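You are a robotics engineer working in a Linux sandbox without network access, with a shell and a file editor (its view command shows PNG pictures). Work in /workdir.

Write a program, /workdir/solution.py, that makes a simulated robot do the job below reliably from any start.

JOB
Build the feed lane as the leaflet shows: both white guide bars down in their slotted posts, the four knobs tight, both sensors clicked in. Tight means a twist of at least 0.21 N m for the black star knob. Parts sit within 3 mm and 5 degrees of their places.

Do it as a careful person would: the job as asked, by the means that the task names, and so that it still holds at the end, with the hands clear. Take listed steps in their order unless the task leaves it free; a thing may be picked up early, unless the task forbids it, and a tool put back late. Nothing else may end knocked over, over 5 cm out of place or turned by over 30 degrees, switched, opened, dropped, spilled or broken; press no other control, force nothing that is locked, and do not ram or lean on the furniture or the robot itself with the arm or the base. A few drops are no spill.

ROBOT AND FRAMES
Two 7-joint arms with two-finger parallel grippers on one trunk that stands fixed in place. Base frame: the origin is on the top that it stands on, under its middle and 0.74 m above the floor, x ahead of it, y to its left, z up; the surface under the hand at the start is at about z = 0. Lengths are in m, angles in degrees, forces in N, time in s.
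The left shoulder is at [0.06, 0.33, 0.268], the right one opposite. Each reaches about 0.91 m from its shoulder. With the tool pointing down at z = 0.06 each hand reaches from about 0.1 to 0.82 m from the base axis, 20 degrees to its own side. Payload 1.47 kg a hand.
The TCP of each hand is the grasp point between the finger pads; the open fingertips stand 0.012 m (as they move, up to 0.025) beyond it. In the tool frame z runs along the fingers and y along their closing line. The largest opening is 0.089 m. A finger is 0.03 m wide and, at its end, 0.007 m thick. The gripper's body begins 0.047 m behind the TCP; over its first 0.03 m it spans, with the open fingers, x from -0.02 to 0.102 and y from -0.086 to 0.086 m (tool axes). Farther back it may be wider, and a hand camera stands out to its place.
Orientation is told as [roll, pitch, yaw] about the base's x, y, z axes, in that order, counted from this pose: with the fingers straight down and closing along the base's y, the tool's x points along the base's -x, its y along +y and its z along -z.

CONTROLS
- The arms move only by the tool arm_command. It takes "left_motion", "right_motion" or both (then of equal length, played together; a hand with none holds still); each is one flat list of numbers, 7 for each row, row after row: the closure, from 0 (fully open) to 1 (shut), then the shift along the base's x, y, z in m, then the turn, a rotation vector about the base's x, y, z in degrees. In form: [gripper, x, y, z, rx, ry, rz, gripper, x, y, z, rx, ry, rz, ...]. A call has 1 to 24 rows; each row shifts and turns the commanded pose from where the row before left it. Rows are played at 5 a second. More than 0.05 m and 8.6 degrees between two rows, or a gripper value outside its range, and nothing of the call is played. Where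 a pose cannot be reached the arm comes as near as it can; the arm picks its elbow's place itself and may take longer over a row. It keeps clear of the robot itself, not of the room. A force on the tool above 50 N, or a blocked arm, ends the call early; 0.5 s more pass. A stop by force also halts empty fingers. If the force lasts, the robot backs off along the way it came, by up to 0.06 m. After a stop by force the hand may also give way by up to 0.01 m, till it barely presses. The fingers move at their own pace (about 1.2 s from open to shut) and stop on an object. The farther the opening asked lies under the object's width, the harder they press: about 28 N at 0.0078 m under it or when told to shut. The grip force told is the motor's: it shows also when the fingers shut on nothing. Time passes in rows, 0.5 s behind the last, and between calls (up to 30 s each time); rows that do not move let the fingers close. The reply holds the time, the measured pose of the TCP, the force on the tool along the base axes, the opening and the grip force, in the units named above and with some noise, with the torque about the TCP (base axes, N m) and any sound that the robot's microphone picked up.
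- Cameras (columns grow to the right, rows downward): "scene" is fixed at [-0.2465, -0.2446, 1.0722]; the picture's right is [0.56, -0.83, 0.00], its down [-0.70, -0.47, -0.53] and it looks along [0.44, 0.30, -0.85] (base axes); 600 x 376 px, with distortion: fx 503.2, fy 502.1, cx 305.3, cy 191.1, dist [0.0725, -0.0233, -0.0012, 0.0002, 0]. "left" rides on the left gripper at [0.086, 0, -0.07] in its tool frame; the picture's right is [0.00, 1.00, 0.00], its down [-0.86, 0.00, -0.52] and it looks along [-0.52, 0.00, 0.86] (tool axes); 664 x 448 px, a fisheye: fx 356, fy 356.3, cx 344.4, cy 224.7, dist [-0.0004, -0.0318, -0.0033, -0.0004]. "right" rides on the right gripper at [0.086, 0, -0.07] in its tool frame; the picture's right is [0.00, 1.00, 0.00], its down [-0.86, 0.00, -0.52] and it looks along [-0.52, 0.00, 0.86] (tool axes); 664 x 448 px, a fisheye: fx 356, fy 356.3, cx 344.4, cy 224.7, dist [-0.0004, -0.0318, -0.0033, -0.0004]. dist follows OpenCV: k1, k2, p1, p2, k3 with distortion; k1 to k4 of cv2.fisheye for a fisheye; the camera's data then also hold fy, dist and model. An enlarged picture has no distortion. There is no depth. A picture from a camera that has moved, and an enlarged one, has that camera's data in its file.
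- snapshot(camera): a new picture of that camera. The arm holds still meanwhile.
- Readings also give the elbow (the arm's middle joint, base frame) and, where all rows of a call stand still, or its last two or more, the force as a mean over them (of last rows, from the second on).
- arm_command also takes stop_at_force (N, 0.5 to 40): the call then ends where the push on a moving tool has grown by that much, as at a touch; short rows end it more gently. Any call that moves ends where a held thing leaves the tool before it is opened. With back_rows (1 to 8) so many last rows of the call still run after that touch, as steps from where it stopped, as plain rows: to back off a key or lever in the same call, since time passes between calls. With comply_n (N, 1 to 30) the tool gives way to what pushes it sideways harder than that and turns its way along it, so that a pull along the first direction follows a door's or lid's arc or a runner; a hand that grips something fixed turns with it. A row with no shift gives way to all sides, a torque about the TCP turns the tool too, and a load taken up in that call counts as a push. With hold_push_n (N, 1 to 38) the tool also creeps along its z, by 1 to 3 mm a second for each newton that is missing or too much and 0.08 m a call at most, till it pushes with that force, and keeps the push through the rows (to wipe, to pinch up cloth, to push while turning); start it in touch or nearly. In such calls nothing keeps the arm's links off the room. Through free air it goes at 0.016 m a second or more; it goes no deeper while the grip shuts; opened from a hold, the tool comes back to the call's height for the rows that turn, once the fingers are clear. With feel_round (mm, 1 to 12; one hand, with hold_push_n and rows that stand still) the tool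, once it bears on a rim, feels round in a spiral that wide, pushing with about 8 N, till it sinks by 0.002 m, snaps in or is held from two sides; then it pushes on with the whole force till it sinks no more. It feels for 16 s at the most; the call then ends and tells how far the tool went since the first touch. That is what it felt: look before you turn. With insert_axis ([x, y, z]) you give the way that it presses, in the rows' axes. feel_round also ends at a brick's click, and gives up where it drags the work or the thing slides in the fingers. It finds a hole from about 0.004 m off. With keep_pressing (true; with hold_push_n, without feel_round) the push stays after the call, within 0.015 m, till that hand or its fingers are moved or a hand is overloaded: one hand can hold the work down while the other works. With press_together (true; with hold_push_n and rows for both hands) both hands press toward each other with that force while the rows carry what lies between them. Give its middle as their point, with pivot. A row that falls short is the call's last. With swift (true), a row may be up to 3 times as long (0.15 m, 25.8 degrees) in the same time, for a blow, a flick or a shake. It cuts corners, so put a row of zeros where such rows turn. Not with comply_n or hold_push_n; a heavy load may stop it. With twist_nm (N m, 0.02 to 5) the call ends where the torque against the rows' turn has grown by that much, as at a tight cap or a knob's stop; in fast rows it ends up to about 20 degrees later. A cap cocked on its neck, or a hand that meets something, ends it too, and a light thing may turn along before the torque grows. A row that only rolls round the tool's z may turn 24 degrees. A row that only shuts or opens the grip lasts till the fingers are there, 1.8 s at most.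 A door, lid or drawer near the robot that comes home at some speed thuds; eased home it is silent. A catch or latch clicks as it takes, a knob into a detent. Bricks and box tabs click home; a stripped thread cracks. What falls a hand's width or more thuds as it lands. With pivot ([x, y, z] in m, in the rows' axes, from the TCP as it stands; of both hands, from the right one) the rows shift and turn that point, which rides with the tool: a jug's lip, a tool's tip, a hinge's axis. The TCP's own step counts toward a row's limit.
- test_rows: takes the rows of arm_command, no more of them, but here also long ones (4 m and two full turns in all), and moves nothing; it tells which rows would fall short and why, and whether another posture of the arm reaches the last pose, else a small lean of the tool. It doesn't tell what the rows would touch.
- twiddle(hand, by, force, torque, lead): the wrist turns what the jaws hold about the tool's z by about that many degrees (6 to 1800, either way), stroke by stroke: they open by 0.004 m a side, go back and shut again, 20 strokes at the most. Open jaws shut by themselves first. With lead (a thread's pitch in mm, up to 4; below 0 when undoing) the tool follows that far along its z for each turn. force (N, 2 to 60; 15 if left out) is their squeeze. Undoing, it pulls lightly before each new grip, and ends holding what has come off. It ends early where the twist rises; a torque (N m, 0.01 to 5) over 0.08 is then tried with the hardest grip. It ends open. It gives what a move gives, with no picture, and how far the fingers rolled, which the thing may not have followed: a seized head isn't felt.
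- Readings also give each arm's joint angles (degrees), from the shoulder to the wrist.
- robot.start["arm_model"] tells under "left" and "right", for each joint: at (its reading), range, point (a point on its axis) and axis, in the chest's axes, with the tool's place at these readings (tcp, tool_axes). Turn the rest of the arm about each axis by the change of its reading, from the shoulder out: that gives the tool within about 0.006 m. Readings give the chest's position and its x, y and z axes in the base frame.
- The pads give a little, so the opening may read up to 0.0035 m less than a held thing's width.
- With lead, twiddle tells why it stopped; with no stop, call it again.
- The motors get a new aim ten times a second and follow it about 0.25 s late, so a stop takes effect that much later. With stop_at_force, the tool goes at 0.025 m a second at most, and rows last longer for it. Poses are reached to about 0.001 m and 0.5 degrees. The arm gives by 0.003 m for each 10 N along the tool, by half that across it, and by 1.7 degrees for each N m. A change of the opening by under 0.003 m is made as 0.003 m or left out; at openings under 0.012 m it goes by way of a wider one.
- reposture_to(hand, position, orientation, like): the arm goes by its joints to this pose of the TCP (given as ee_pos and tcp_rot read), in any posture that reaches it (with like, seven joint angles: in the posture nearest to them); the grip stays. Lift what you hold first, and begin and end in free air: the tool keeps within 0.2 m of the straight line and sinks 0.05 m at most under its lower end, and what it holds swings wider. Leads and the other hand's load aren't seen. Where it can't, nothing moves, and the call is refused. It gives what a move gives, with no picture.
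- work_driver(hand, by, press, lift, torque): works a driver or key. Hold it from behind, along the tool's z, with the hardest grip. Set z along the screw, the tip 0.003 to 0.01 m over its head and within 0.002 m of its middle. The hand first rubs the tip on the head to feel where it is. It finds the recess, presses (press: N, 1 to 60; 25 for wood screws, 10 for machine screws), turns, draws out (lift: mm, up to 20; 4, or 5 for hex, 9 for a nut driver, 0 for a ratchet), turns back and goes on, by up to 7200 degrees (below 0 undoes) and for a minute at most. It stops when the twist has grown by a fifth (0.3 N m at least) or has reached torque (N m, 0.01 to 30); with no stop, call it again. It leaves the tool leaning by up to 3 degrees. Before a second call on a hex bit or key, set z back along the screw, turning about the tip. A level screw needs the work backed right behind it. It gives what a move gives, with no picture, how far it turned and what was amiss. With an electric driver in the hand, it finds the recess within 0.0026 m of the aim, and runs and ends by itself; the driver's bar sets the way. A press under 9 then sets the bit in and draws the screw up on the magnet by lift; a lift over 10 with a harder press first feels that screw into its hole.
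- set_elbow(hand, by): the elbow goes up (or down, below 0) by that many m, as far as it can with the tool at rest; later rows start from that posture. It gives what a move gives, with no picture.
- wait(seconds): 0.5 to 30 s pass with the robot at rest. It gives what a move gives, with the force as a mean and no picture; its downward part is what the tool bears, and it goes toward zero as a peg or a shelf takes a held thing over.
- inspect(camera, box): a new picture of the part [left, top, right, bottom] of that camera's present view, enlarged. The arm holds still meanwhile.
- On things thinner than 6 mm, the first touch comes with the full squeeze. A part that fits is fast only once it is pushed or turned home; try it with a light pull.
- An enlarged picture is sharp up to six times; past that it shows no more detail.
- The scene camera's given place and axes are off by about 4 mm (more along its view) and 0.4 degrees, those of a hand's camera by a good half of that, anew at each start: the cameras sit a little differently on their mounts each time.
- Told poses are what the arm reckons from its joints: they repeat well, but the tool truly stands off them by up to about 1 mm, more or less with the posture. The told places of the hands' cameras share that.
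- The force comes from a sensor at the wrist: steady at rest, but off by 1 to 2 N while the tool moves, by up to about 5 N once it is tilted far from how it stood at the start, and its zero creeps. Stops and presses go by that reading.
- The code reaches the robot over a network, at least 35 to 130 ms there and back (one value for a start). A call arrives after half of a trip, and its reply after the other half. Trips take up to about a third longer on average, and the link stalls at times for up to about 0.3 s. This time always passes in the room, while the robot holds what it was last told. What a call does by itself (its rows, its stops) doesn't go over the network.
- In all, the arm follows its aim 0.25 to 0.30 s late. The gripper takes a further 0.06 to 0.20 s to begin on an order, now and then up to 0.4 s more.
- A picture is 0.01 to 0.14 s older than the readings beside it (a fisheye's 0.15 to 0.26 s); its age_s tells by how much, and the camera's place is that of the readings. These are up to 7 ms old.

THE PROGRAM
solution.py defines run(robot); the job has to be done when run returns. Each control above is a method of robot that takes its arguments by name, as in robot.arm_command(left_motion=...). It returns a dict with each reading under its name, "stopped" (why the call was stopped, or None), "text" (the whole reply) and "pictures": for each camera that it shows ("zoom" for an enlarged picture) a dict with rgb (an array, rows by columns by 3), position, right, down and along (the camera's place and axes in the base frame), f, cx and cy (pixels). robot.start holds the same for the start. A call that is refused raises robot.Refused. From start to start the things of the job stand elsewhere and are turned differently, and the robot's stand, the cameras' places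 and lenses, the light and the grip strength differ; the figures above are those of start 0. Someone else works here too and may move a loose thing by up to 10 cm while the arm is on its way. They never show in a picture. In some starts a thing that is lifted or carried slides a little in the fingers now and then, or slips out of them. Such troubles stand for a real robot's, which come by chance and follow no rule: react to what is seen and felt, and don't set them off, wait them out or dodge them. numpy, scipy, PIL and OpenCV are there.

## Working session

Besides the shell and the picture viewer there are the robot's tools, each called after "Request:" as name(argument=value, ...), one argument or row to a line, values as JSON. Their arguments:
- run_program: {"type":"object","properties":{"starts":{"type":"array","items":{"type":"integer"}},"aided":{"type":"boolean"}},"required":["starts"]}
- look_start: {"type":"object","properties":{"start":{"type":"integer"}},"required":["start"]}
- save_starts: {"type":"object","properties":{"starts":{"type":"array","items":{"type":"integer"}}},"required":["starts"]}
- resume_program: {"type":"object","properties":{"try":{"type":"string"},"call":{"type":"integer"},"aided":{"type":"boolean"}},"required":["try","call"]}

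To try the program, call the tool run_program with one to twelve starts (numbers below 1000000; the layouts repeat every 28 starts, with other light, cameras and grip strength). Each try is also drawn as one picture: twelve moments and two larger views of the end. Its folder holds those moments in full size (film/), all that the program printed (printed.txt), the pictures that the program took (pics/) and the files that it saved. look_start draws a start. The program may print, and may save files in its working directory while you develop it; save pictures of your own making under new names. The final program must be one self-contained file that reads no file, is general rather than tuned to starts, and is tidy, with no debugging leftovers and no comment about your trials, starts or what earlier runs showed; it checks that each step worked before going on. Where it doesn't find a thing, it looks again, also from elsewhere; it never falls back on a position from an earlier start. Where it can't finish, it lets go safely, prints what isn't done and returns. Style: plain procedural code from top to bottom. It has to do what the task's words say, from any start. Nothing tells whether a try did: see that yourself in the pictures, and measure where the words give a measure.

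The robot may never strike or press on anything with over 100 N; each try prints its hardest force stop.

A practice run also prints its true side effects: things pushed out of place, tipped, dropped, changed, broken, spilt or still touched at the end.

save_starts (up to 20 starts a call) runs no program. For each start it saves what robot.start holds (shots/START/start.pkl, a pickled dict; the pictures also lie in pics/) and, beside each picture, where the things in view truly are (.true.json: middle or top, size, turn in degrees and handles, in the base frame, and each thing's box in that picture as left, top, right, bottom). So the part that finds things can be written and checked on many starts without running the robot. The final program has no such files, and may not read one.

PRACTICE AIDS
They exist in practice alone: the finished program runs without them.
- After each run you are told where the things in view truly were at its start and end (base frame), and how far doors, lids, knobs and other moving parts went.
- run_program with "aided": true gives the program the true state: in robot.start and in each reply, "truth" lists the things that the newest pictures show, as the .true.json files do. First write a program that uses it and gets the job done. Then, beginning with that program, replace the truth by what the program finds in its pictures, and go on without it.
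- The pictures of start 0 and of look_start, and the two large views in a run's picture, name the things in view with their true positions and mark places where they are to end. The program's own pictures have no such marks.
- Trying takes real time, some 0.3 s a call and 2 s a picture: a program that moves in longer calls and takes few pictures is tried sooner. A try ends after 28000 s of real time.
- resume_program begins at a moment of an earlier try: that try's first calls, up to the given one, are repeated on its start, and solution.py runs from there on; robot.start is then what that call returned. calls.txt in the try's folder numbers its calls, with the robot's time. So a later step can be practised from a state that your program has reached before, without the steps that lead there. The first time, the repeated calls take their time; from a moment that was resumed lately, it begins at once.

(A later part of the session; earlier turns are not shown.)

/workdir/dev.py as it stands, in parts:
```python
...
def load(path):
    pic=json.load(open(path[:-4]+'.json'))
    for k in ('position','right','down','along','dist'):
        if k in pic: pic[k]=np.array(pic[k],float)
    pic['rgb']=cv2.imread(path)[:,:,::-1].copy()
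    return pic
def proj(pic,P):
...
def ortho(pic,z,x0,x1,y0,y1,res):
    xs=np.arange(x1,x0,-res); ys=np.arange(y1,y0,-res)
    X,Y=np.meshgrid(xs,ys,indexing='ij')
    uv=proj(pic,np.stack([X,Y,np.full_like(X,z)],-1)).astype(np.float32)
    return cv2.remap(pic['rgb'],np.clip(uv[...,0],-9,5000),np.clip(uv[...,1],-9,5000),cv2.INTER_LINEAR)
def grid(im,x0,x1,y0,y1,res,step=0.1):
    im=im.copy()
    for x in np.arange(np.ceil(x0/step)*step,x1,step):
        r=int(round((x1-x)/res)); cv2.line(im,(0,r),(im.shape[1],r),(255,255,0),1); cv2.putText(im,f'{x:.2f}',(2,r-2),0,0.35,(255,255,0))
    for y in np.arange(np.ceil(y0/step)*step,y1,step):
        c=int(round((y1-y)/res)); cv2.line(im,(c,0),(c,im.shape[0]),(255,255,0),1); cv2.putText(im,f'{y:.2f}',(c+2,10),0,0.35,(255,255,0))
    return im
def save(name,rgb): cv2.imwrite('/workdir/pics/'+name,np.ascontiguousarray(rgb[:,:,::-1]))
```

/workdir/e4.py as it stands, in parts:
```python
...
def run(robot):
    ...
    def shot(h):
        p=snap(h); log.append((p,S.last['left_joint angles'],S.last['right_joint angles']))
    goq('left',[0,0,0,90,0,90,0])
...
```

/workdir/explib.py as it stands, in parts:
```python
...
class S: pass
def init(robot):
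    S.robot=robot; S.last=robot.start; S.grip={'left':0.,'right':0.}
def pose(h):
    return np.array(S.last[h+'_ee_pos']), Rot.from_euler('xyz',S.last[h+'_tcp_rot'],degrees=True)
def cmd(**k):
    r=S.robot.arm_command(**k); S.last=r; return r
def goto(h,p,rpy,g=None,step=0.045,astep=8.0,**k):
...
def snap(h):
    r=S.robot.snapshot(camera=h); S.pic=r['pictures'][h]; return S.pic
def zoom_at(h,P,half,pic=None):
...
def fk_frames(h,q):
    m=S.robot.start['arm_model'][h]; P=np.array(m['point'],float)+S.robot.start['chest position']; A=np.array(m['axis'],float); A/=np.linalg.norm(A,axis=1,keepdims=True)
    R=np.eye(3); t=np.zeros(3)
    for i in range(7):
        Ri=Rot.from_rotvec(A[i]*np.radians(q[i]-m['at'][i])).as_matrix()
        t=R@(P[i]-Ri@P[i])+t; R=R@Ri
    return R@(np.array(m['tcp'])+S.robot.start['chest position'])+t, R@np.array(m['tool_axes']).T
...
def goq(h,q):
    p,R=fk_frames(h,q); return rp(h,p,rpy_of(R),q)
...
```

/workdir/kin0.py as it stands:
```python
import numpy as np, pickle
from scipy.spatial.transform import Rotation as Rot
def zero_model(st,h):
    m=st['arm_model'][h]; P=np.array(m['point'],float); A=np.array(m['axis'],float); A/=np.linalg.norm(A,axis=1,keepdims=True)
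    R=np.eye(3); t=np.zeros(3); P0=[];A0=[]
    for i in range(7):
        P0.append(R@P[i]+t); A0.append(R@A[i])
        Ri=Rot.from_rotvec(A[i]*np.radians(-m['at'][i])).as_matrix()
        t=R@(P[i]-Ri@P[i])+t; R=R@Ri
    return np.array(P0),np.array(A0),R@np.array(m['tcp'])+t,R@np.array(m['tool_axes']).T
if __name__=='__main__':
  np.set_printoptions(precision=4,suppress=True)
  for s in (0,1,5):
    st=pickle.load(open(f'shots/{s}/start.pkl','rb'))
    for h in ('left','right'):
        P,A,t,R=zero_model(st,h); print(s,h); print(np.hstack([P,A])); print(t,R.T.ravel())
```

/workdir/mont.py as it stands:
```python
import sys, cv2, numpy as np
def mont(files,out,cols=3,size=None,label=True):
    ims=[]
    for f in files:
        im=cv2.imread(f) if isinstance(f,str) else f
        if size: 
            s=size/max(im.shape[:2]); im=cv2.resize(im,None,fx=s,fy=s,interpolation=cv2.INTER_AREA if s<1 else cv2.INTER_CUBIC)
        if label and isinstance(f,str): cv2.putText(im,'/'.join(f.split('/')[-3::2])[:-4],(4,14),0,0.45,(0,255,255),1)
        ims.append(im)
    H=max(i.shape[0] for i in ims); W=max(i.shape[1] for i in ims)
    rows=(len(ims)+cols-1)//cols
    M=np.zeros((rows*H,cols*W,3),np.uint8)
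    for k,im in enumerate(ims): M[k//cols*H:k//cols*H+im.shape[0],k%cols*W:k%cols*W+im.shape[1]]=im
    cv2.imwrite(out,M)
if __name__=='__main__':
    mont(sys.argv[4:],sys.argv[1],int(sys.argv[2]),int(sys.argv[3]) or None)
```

Request:
run_program(
  starts=[4],
)

```text
start 4: the program ran to its end; ended at 25 s after 15 calls; force stops 0; side effects: none; picture: runs/007_start4/film.png
truly, at the start (base frame, m): green slide strip middle [0.41, -0.189, 0.008], turned -90.0 degrees; white guide bar middle [0.438, 0.009, 0.05], turned -2.0 degrees; blue bridge middle [0.141, -0.014, 0.006], turned -25.0 degrees; green slide strip middle [0.452, -0.18, 0.008], turned -89.0 degrees; white guide bar middle [0.252, -0.48, 0.05], turned 2.0 degrees; blue bridge middle [0.373, -0.614, 0.006], turned -43.0 degrees; slotted post middle [0.137, 0.217, 0.052], turned -90.0 degrees; slotted post middle [0.511, 0.215, 0.052], turned -36.0 degrees; slotted post middle [0.082, -0.559, 0.052], turned -174.0 degrees; slotted post middle [0.245, -0.624, 0.052], turned -140.0 degrees; red stop block middle [0.537, 0.151, 0.028], turned 111.0 degrees; orange sensor middle [0.564, -0.687, 0.013], turned -27.0 degrees; orange sensor middle [0.56, -0.544, 0.013], turned -47.0 degrees; black star knob middle [0.376, 0.071, 0.012], turned 115.0 degrees; black star knob middle [0.379, 0.202, 0.012], turned -121.0 degrees; black star knob middle [0.223, -0.706, 0.012], turned 2.0 degrees
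truly, at the end (base frame, m): green slide strip middle [0.41, -0.189, 0.008], turned -90.0 degrees; white guide bar middle [0.438, 0.009, 0.05], turned -2.0 degrees; blue bridge middle [0.141, -0.014, 0.006], turned -25.0 degrees; green slide strip middle [0.452, -0.18, 0.008], turned -89.0 degrees; white guide bar middle [0.252, -0.48, 0.05], turned 2.0 degrees; blue bridge middle [0.373, -0.614, 0.006], turned -43.0 degrees; slotted post middle [0.137, 0.217, 0.052], turned -90.0 degrees; slotted post middle [0.511, 0.215, 0.052], turned -36.0 degrees; slotted post middle [0.082, -0.559, 0.052], turned -174.0 degrees; slotted post middle [0.245, -0.624, 0.052], turned -140.0 degrees; red stop block middle [0.537, 0.151, 0.028], turned 111.0 degrees; orange sensor middle [0.564, -0.687, 0.013], turned -27.0 degrees; orange sensor middle [0.56, -0.544, 0.013], turned -47.0 degrees; black star knob middle [0.376, 0.071, 0.012], turned 115.0 degrees; black star knob middle [0.379, 0.202, 0.012], turned -121.0 degrees; black star knob middle [0.223, -0.706, 0.012], turned 2.0 degrees
RP left [0, 0, 0, 90, 0, 90, 0] -> 3.2 None [18.8, 0.3, -19.0, 89.5, 0.1, 90.5, -0.2] [0.5309, 0.3303, 0.392] [0.0, -0.4, 180.0]
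RP right None -> 5.1 None [-42.8, -40.6, -1.2, 117.2, 58.2, 134.1, 77.8] [0.2495, -0.2453, 0.5371] [0.1, -58.6, 89.8]
RP left [-90, 0, 0, 90, 0, 90, 0] -> 8.1 None [-29.3, -0.1, -60.6, 90.0, -0.1, 90.1, -0.1] [0.0595, 0.801, 0.392] [0.0, 0.0, -90.1]
RP left [-90, -30, 0, 60, 0, 90, 90] -> 10.7 None [-88.0, -30.1, -0.3, 60.1, -1.3, 89.9, 90.7] [0.0604, 0.5843, 0.8257] [60.0, -0.2, -0.3]
RP left [-170, 0, 0, 90, 0, 90, 0] -> 13.8 None [-158.2, 0.1, -11.9, 89.9, 0.1, 90.1, -0.1] [-0.404, 0.4119, 0.3911] [0.0, -0.1, -10.1]
RP left [-60, 0, 0, 90, 0, 90, 0] -> 17.4 None [-87.2, 0.0, 27.1, 90.0, 0.0, 90.1, 0.2] [0.2943, 0.7381, 0.3916] [0.0, -0.1, -119.7]
RP right [0, 0, 0, 90, 0, 90, 0] -> 19.7 None [-2.2, 0.3, 2.3, 89.6, -0.1, 90.4, 0.2] [0.5314, -0.33, 0.392] [0.1, -0.3, 179.9]
RP left None -> 22.8 None [-43.0, -40.4, -1.0, 117.1, 58.4, 134.2, 77.4] [0.2505, 0.2455, 0.5373] [0.3, -58.7, -90.4]
RP right [70, -20, 0, 90, 0, 90, 0] -> 24.9 None [67.5, -20.1, 1.7, 90.0, 1.0, 90.0, -0.7] [0.1963, 0.0458, 0.5463] [-0.1, 20.2, -110.0]
```

```bash
cd /workdir; ls runs/007_start4; d=runs/007_start4/pics; python3 mont.py pics/m.png 3 0 $(ls $d/*.png | grep -v 000_)
```

```text
armlog.pkl
calls.txt
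film
film.png
pics
printed.txt
solution.py
```

View /workdir/pics/m.png

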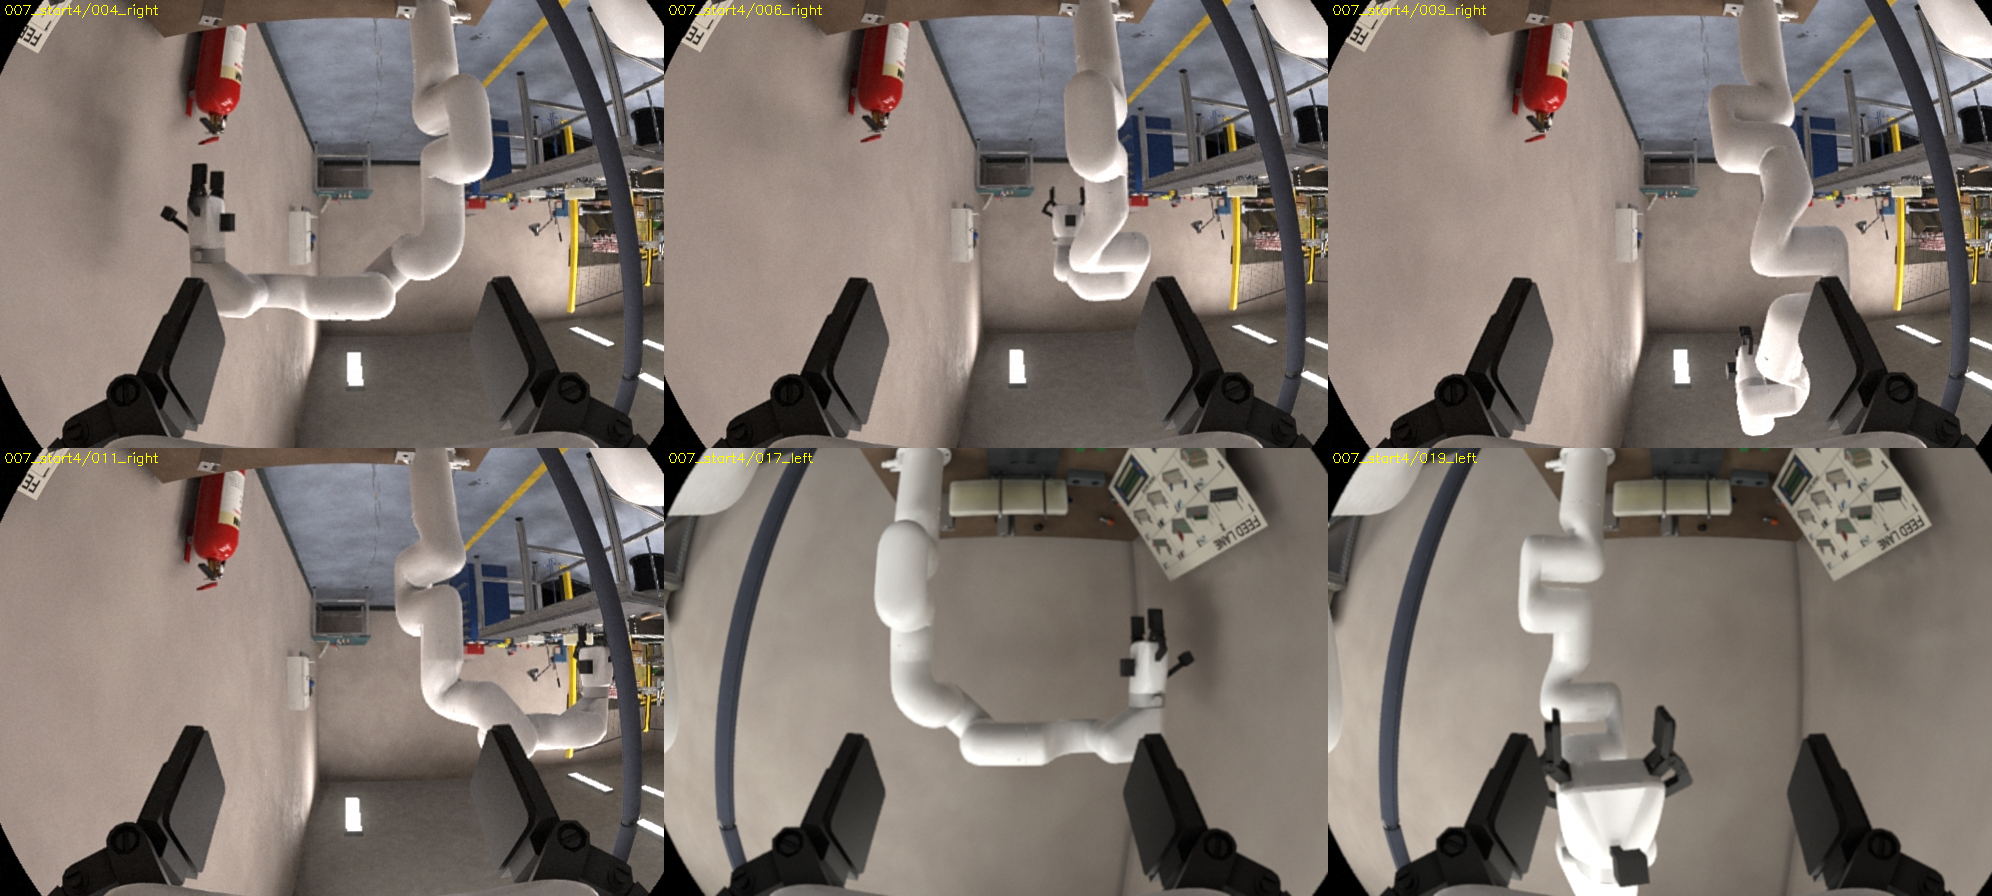

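```bash
cd /workdir; cat > armfit.py <<'EOF'
from dev import *
from kin0 import *
# link, a, b, r : (x, inward, z) from the shoulder at zero joints
CAPS=[(0,(0,0,-0.245),(0,0,-0.245),0.065),(0,(0,0,-0.22),(0,0,-0.0),0.048),
(2,(0,0.03,0),(0,0.082,0),0.048),(2,(0,0.082,0),(0,0.082,0.105),0.048),(2,(0,0.082,0.105),(0,0,0.11),0.047),(2,(0,0,0.11),(0,0,0.19),0.045),
(3,(0,0,0.19),(0.03,0.035,0.27),0.044),(3,(0.0525,0.035,0.293),(0.0525,-0.03,0.293),0.044),
(4,(0.0525,-0.03,0.293),(0.0525,-0.085,0.293),0.043),(4,(0.0525,-0.085,0.293),(-0.025,-0.08,0.375),0.040),(4,(-0.025,-0.08,0.375),(-0.025,0,0.38),0.042),(4,(-0.025,0,0.38),(-0.025,0,0.48),0.041),
(5,(-0.025,0,0.48),(-0.025,-0.06,0.60),0.034),(5,(-0.025,-0.06,0.60),(-0.025,-0.06,0.6355),0.038),
(6,(-0.025,-0.04,0.6355),(-0.025,0.0,0.6355),0.042),(6,(-0.025,0.0,0.6355),(-0.101,0,0.69),0.042),(6,(-0.101,0,0.69),(-0.101,0,0.73),0.042),
]
TOOL=[((0,0,-0.14),(0,0,-0.085),0.042),((0.086,0,-0.07),(0.1,0,-0.09),0.02),((-0.05,0,-0.11),(-0.05,0,-0.11),0.025),((0,0,0),(0,0,0),0.003)]
def frames(st,h,q):
    P,A,t0,R0=zero_model(st,h); c=np.array(st['chest position']); P=P+c; t0=t0+c
    R=np.eye(3); t=np.zeros(3); F=[(R,t)]
    for i in range(7):
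        Ri=Rot.from_rotvec(A[i]*np.radians(q[i])).as_matrix(); t=R@(P[i]-Ri@P[i])+t; R=R@Ri; F.append((R,t))
    return F,P[0],R@t0+t,R@R0
def spheres(st,h,q):
    F,sh,tcp,Rt=frames(st,h,q); s=np.array([1,1 if h=='right' else -1,1]); out=[]
    for l,a,b,r in CAPS:
        n=int(np.linalg.norm(np.subtract(a,b))/0.03)+2
        for p in np.linspace(a,b,n): out.append((F[l][0]@(sh+p*s)+F[l][1],r,l))
    for a,b,r in TOOL:
        for p in np.linspace(a,b,3): out.append((tcp+Rt@p,r,7))
    return out
def draw(pic,sph,k=2):
    im=cv2.resize(pic['rgb'],None,fx=k,fy=k,interpolation=cv2.INTER_CUBIC); M=np.zeros(im.shape[:2],np.uint8)
    for c,r,l in sph:
        d=c-pic['position']; D=np.linalg.norm(d)
        if d@pic['along']<0.1: continue
        u=np.cross(d,[0.3,0.2,1]); u/=np.linalg.norm(u); v=np.cross(d/D,u); a=np.linspace(0,6.283,24)[:,None]
        cv2.fillPoly(M,[((proj(pic,c+r*(np.cos(a)*u+np.sin(a)*v))+0.5)*k-0.5).clip(-3000,3000).astype(np.int32)],255)
    cs,_=cv2.findContours(M,cv2.RETR_LIST,cv2.CHAIN_APPROX_NONE); cv2.drawContours(im,cs,-1,(255,0,0),1); return im
if __name__=='__main__':
    st=pickle.load(open('shots/4/start.pkl','rb')); log=pickle.load(open('runs/007_start4/armlog.pkl','rb')); ims=[]
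    for i,(pic,ql,qr) in enumerate(log):
        im=draw(pic,spheres(st,'left',ql) if i<4 else spheres(st,'right',qr))[::-1,::-1]
        x=[300,300,300,0,250,600][i]; ims.append(im[:,x:x+700])
    A=np.vstack([np.hstack(ims[:3]),np.hstack(ims[3:])]); save('m.png',A)
    ims=[]
    for s in (1,2,4,8):
        st=pickle.load(open(f'shots/{s}/start.pkl','rb')); ims.append(draw(st['pictures']['scene'],spheres(st,'left',st['left_joint angles'])+spheres(st,'right',st['right_joint angles']),1.6))
    save('m2.png',np.vstack([np.hstack(ims[:2]),np.hstack(ims[2:])]))
EOF
python3 armfit.py
```

```text
(no output)
```

View /workdir/pics/m.png

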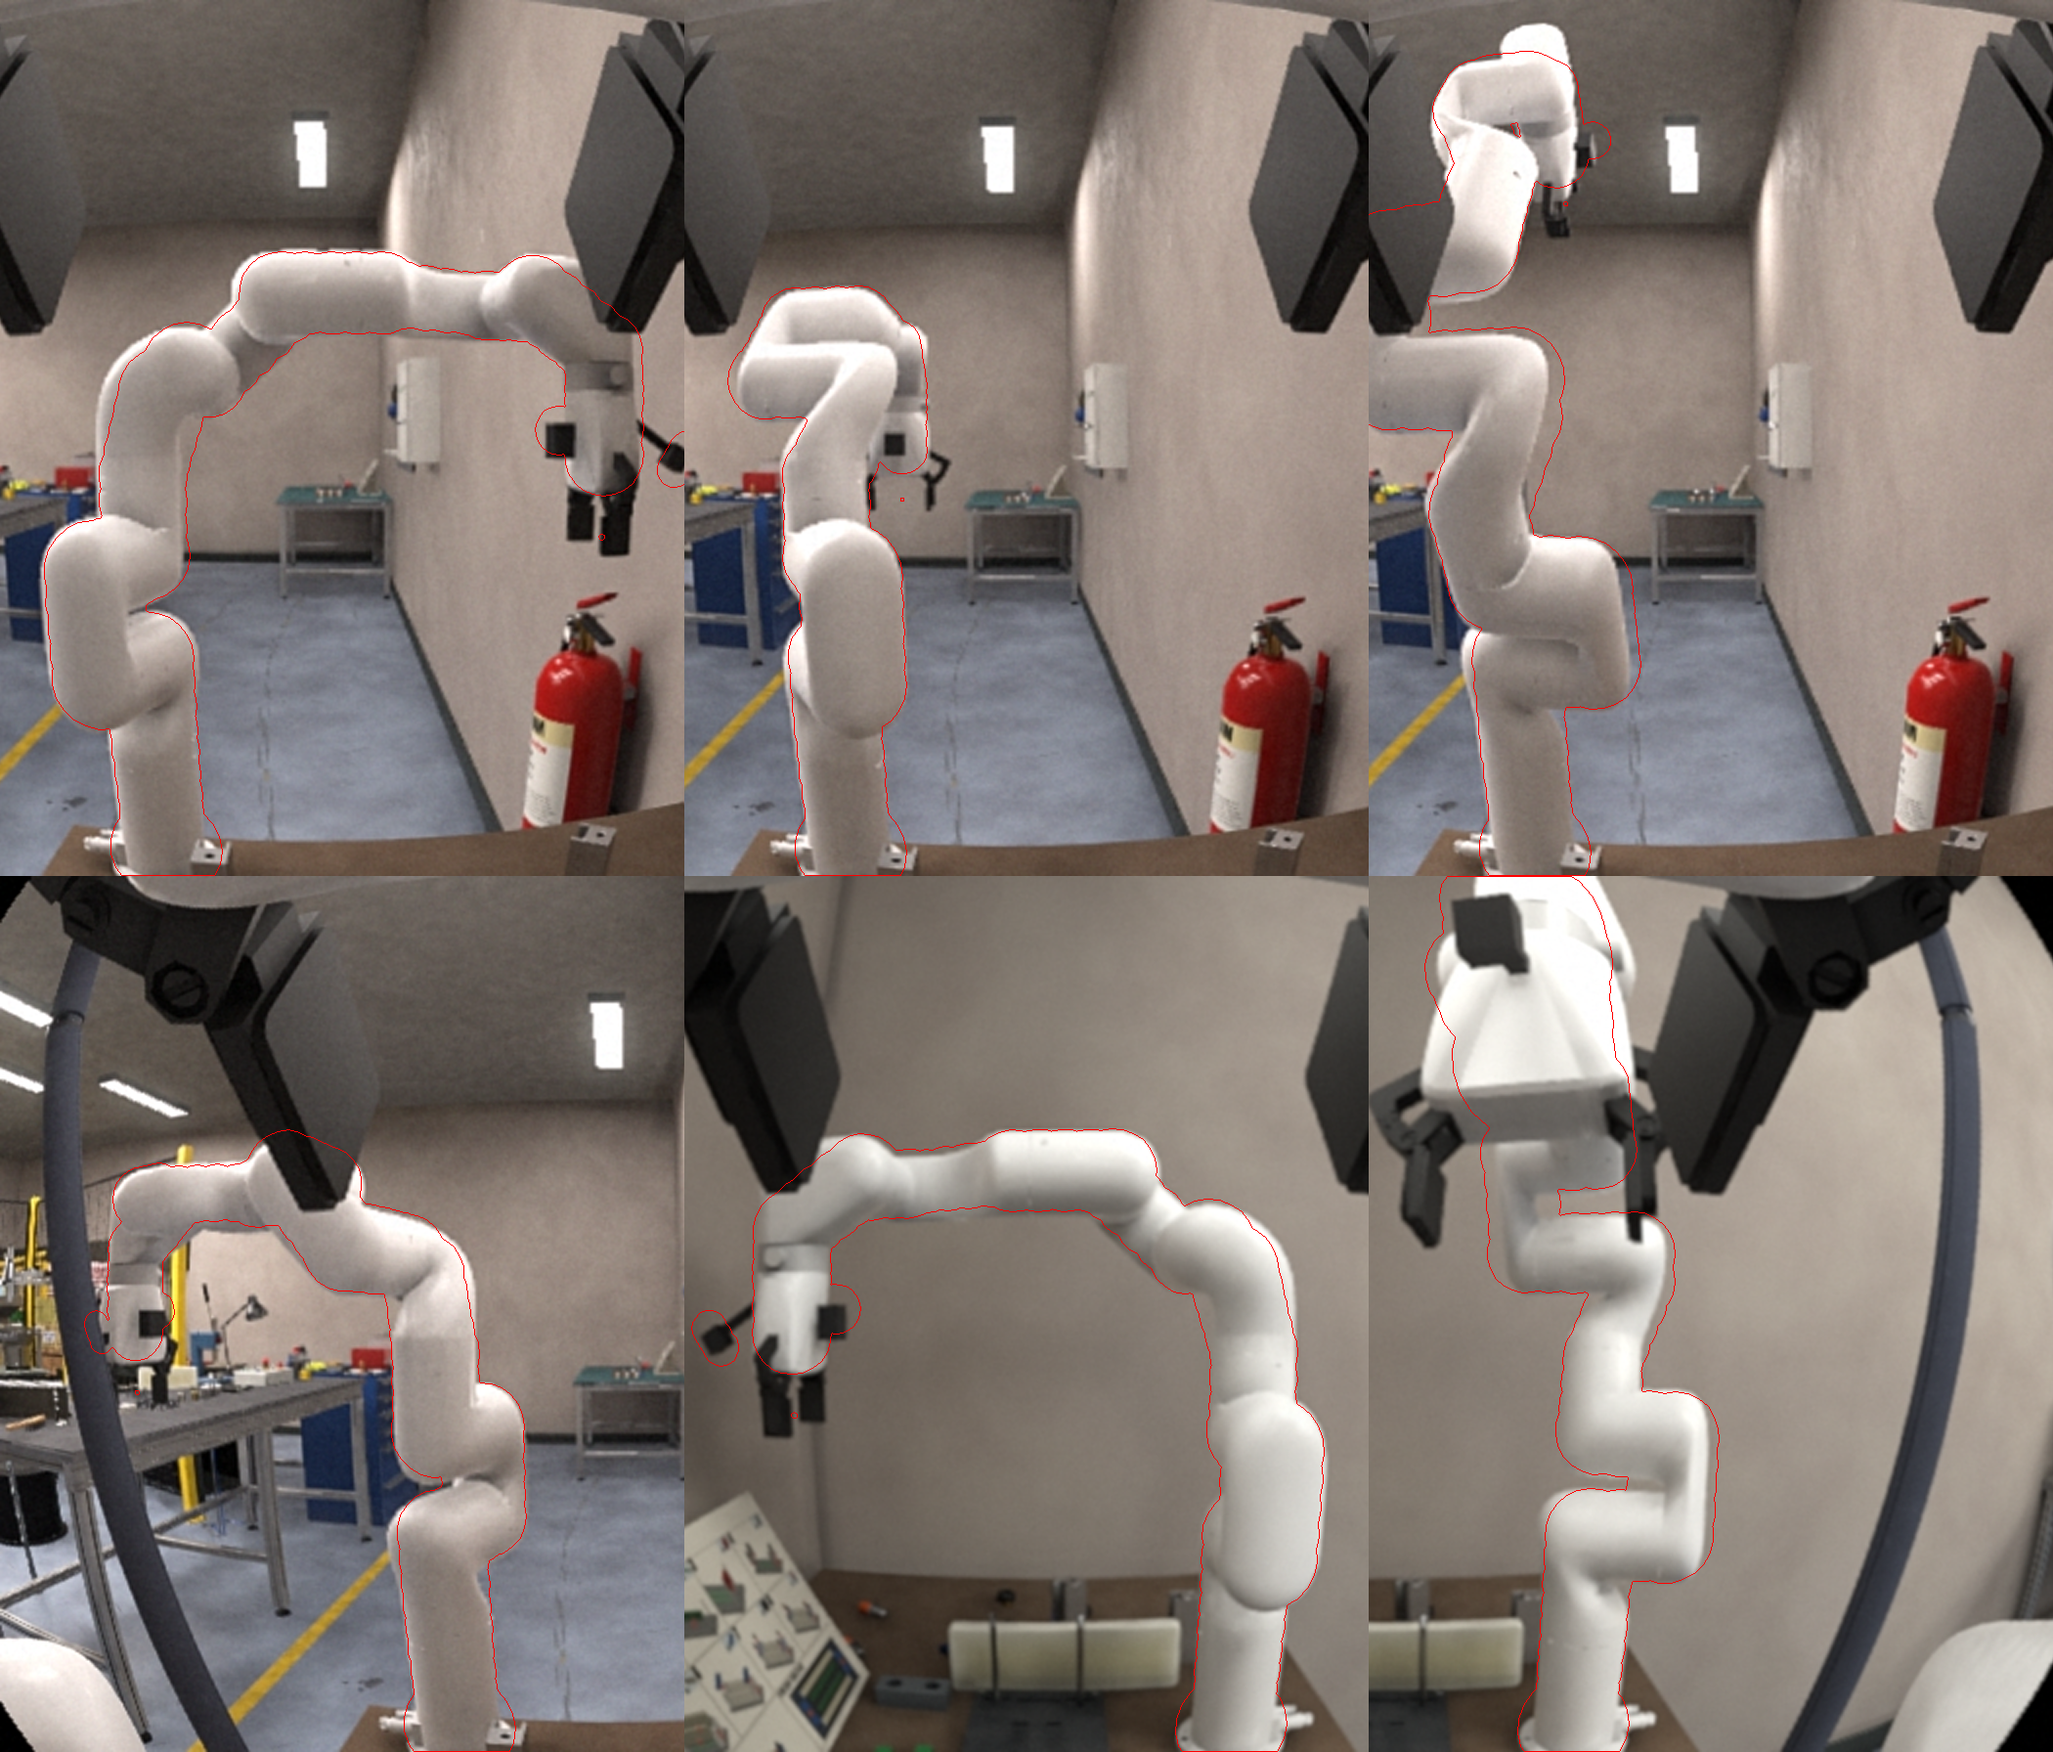

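View /workdir/pics/m2.png

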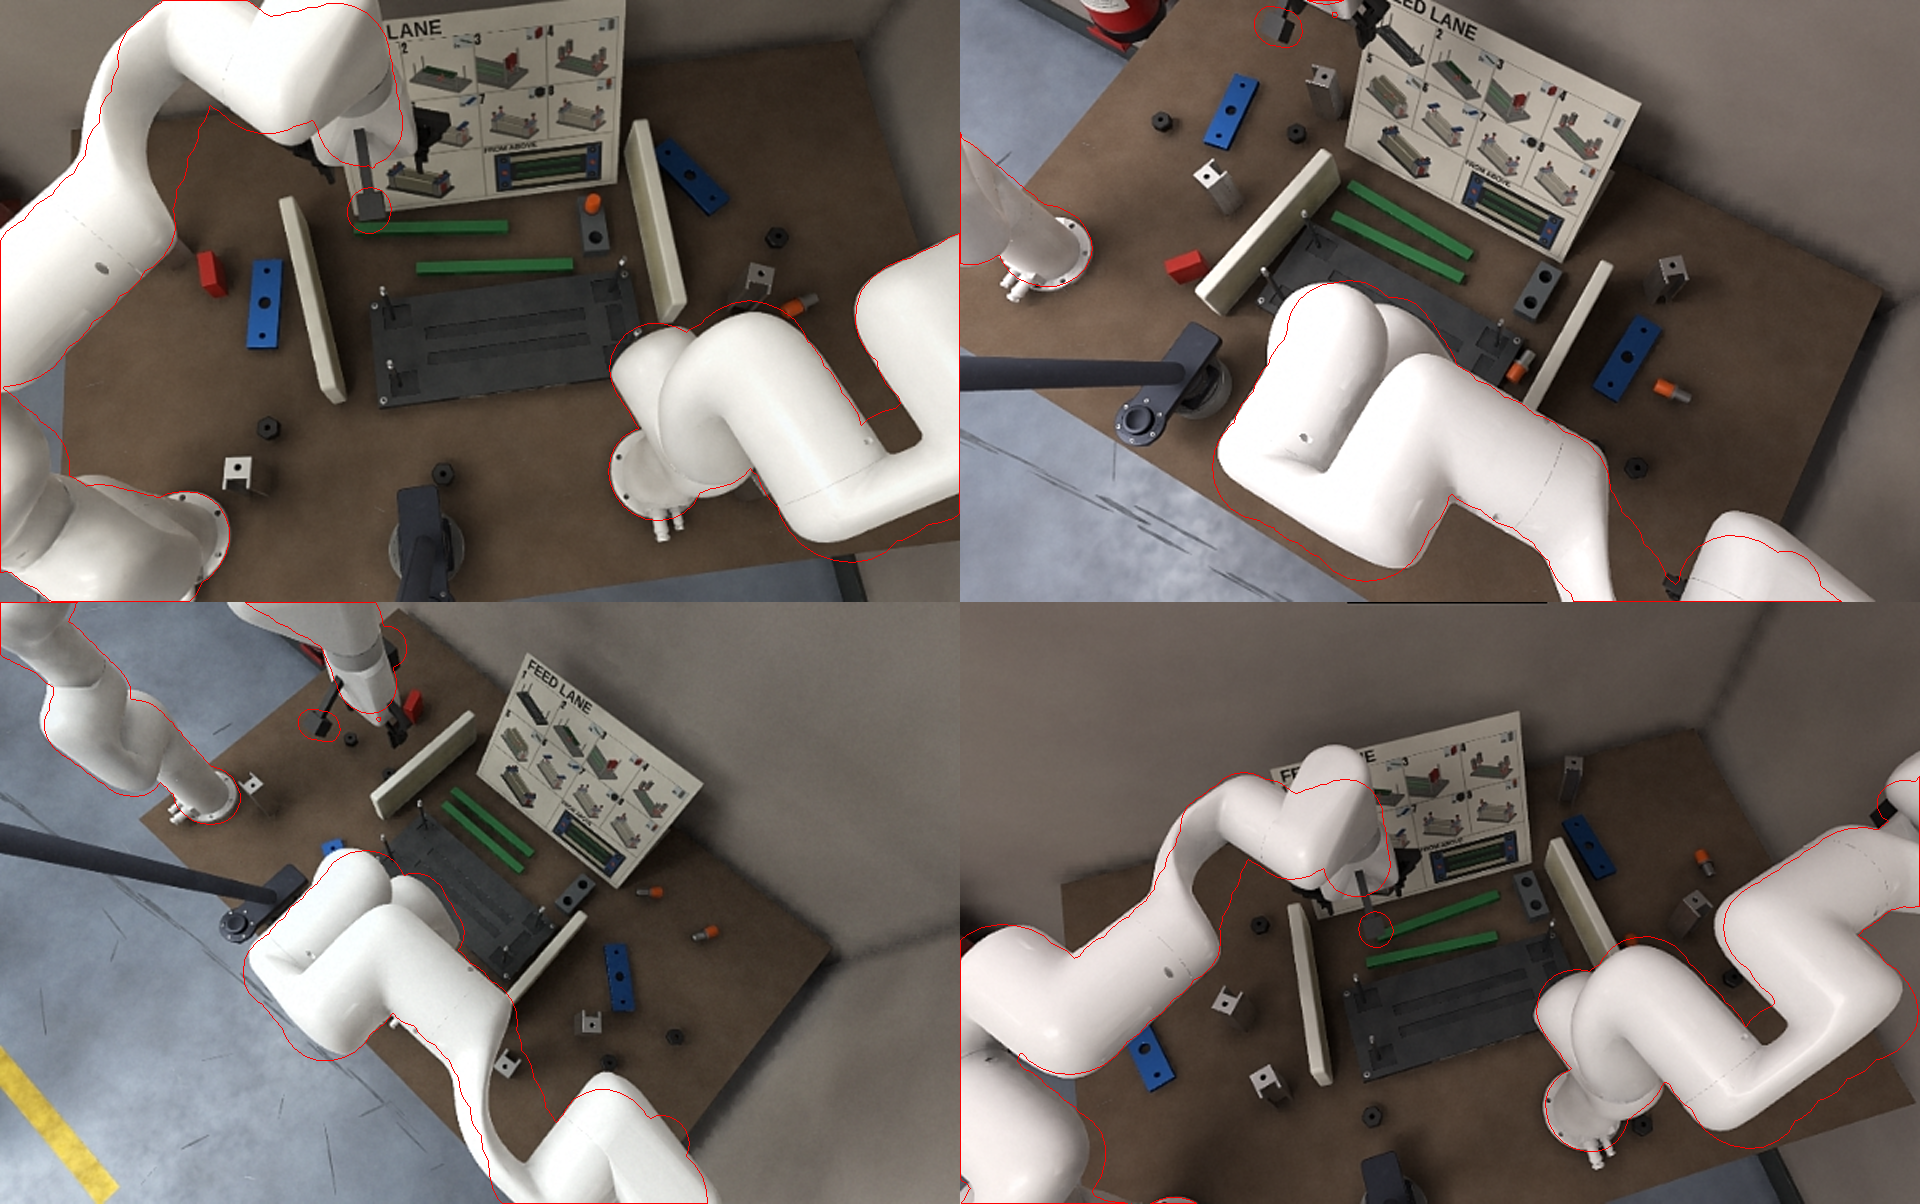

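```bash
cd /workdir; python3 - <<'EOF'
from dev import *
from armfit import *
# floor plane views
ims=[]
for f,B in (('runs/007_start4/pics/004_right.png',(-0.4,1.2,0.4,2.4,0.003)),('shots/1/pics/000_scene.png',(-0.6,1.0,-1.6,0.4,0.003)),('shots/3/pics/000_scene.png',(-0.6,1.0,-0.8,1.2,0.003)),('shots/2/pics/000_scene.png',(-0.6,1.0,-1.6,0.4,0.003))):
    o=ortho(load(f),-0.74,*B); ims.append(cv2.addWeighted(o,0.7,grid(o,*B,step=0.1),0.3,0)[:530,:660])
# side plane views x-z
def side(pic,y,x0,x1,z0,z1,res):
    xs=np.arange(x0,x1,res); zs=np.arange(z1,z0,-res); Z,X=np.meshgrid(zs,xs,indexing='ij')
    uv=proj(pic,np.stack([X,np.full_like(X,y),Z],-1)).astype(np.float32)
    im=cv2.remap(pic['rgb'],np.clip(uv[...,0],-9,5000),np.clip(uv[...,1],-9,5000),cv2.INTER_LINEAR); g=im.copy()
    for x in np.arange(np.ceil(x0*10)/10,x1,0.1):
        c=int(round((x-x0)/res)); cv2.line(g,(c,0),(c,2000),(255,255,0)); cv2.putText(g,f'{x:.1f}',(c+2,10),0,0.4,(255,255,0))
    for z in np.arange(np.ceil(z0*10)/10,z1,0.1):
        r=int(round((z1-z)/res)); cv2.line(g,(0,r),(2000,r),(255,255,0)); cv2.putText(g,f'{z:.1f}',(2,r-2),0,0.4,(255,255,0))
    return cv2.addWeighted(im,0.6,g,0.4,0)
a=side(load('shots/3/pics/000_scene.png'),0,-0.5,0.9,-0.1,1.3,0.0025)
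b=side(load('runs/007_start4/pics/017_left.png'),0,-0.5,0.9,-0.1,1.3,0.0025)
c=side(load('shots/9/pics/000_scene.png'),0,-0.5,0.9,-0.1,1.3,0.0025)
d=side(load('runs/007_start4/pics/017_left.png'),-0.2+0.22,0.3,1.0,-0.1,0.6,0.00125)
from mont import mont
mont([i[:,:,::-1].copy() for i in ims+[a,b,c,d]],'pics/m.png',3)
EOF
```

```text
(no output)
```

View /workdir/pics/m.png

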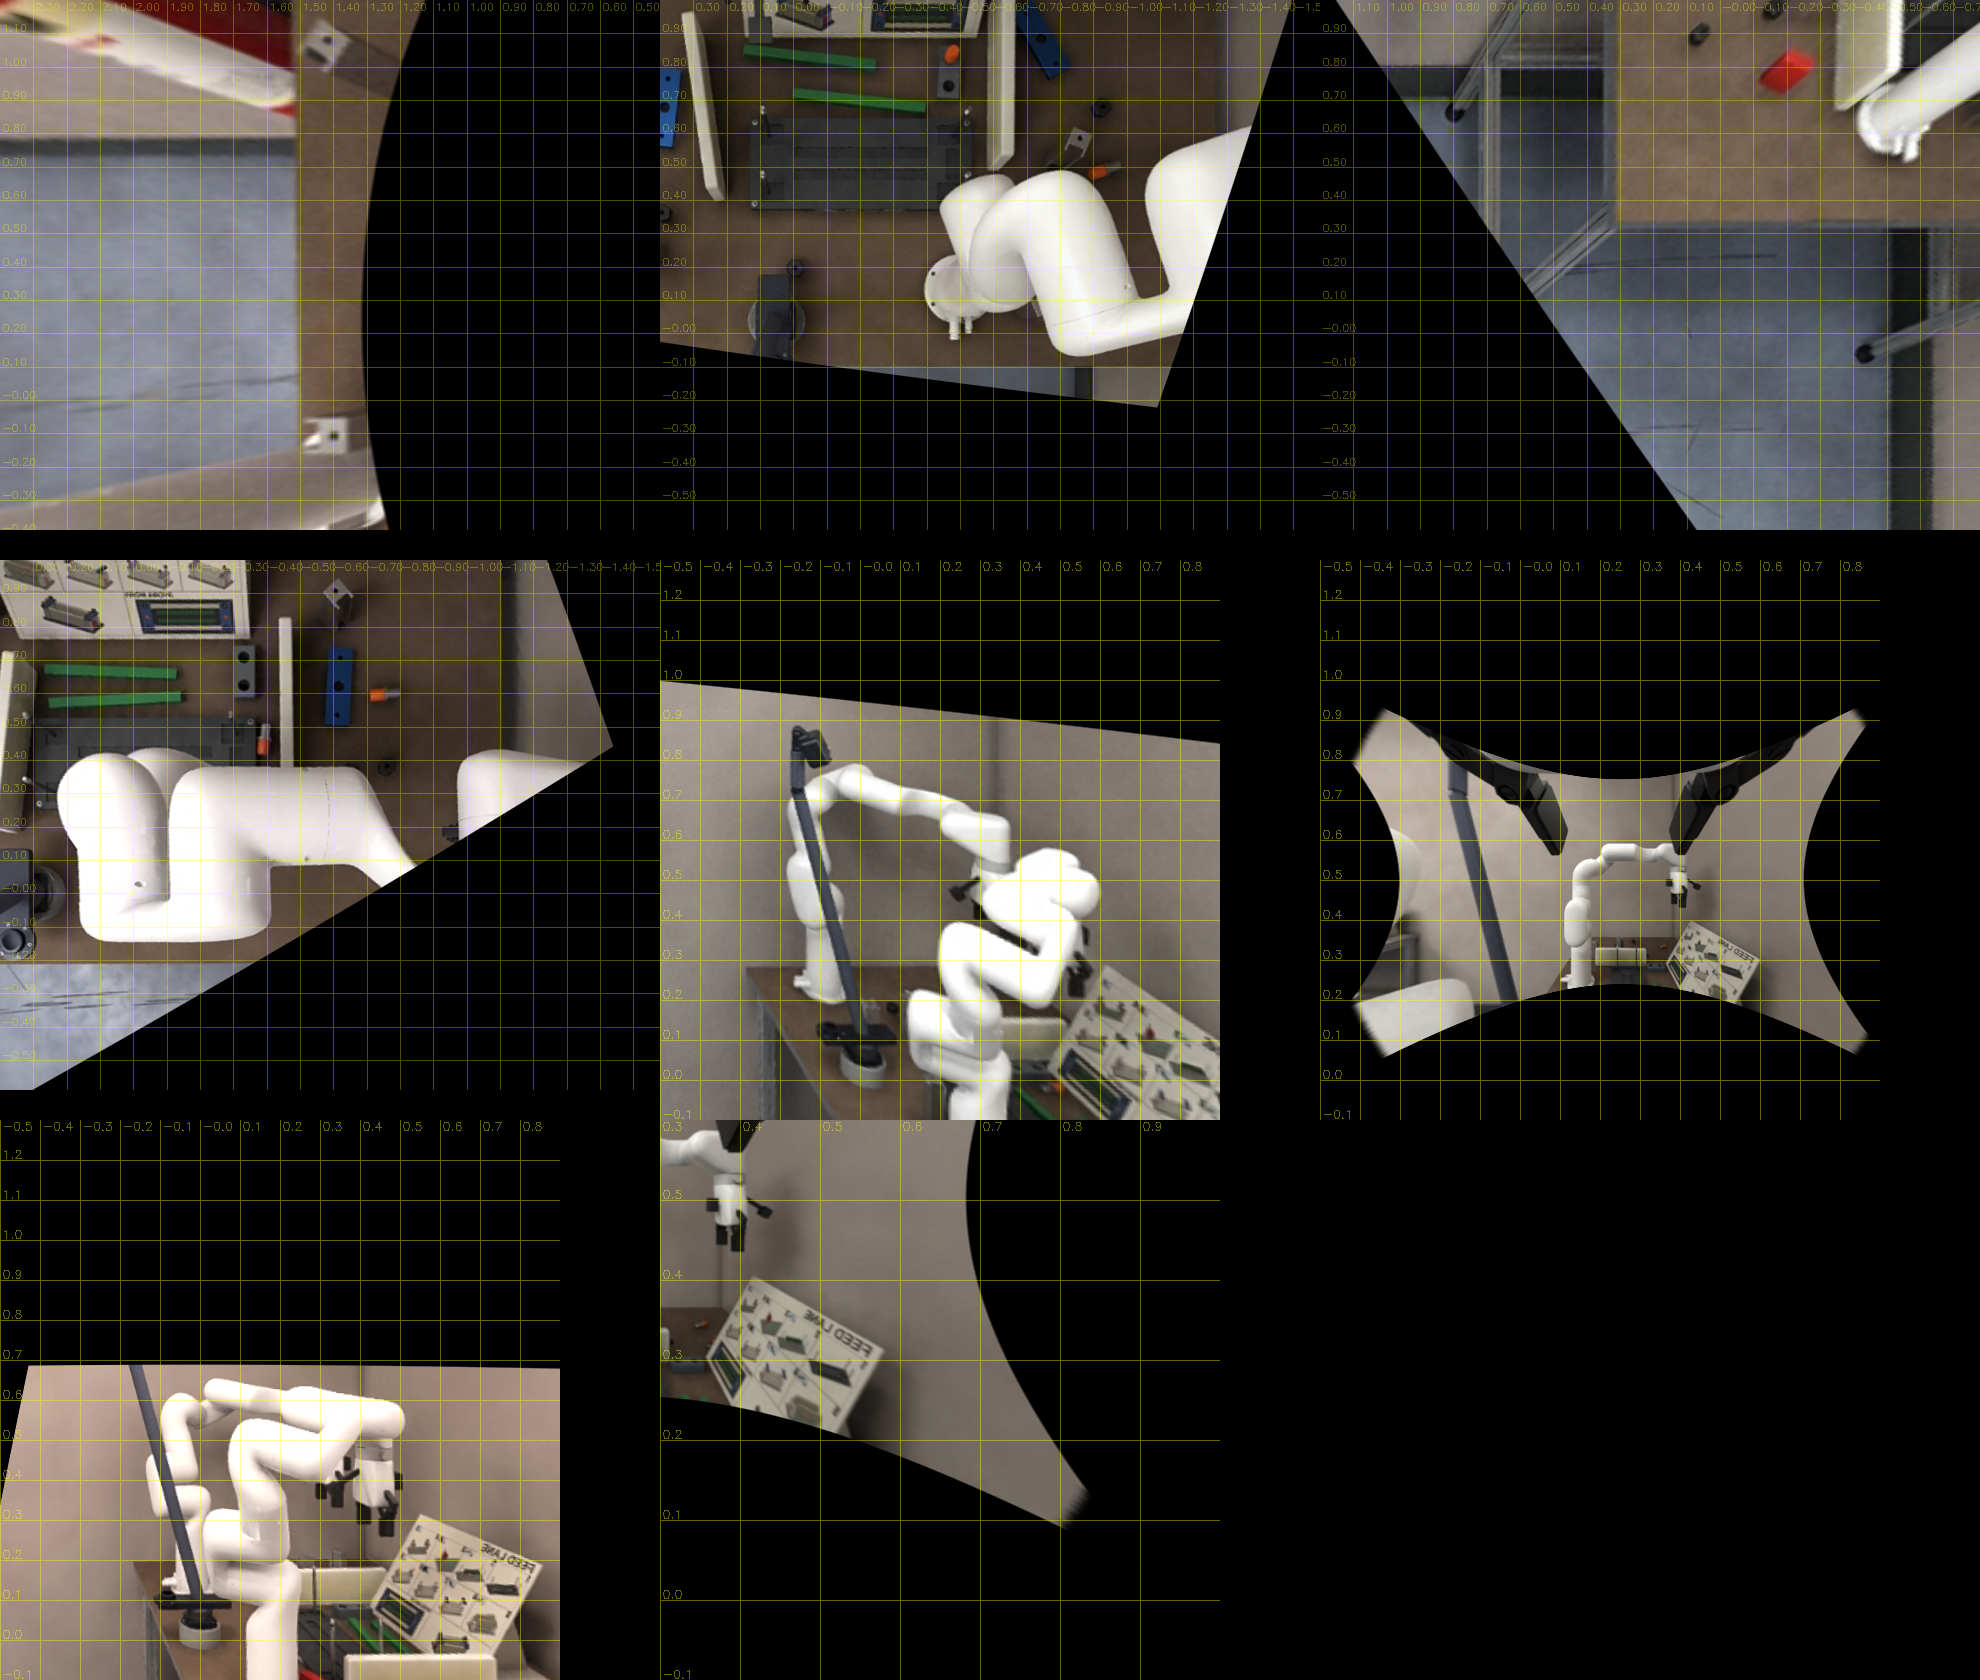

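```bash
cd /workdir; cat > e5.py <<'EOF'
import pickle
def run(robot):
    init(robot); log=[]
    def mv(h,p,rpy):
        q0=S.last[h+'_joint angles']; goto(h,p,rpy); log.append((h,q0,S.last[h+'_joint angles'])); print(p,rpy,S.last['clock'],S.last[h+'_joint angles'],S.last[h+'_ee_pos'])
    h='left'
    goq(h,[0,-20,0,120,0,80,0]); goq(h,[0,-20,0,120,0,80,0])
    mv(h,[0.45,0.1,0.3],[0,0,150]); mv(h,[0.3,0.0,0.2],[0,0,90]); mv(h,[0.3,0.33,0.2],[0,0,170]); mv(h,[0.3,0.33,0.35],[0,0,170])
    goq(h,[-50,-30,60,120,40,80,0]); goq(h,[-50,-30,60,120,40,80,0])
    p,_=pose(h); rpy=S.last[h+'_tcp_rot']
    for i in range(2):
        r=cmd(left_motion=[0,0,0,0,0,0,0]*10); print('still',r['left_joint angles'])
    mv(h,p+[0,0,-0.05],rpy); mv(h,p,rpy); mv(h,p+[0.1,0,0],rpy); mv(h,p,rpy)
    for by in (0.03,-0.03,-0.1,0.2):
        r=robot.set_elbow(hand=h,by=by); S.last=r; print(by,r['clock'],r['stopped'],r['left_joint angles'],r['left_elbow'],r['text'].split('\n')[0],r['text'].split('\n')[-1])
    for q in ([0,-40,0,140,0,80,0],[0,-20,0,150,170,-20,0],[0,-20,0,150,170,20,0],[0,-20,0,150,90,20,0],[100,40,170,120,0,100,0],[30,-20,-30,120,10,80,0],[33,-20,-30,120,10,80,0],[36,-20,-33,120,10,80,0],[46,-20,-43,120,10,80,0]):
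        goq(h,q)
    pickle.dump(log,open('iklog.pkl','wb'))
EOF
cat explib.py e5.py > solution.py
```

```text
(no output)
```

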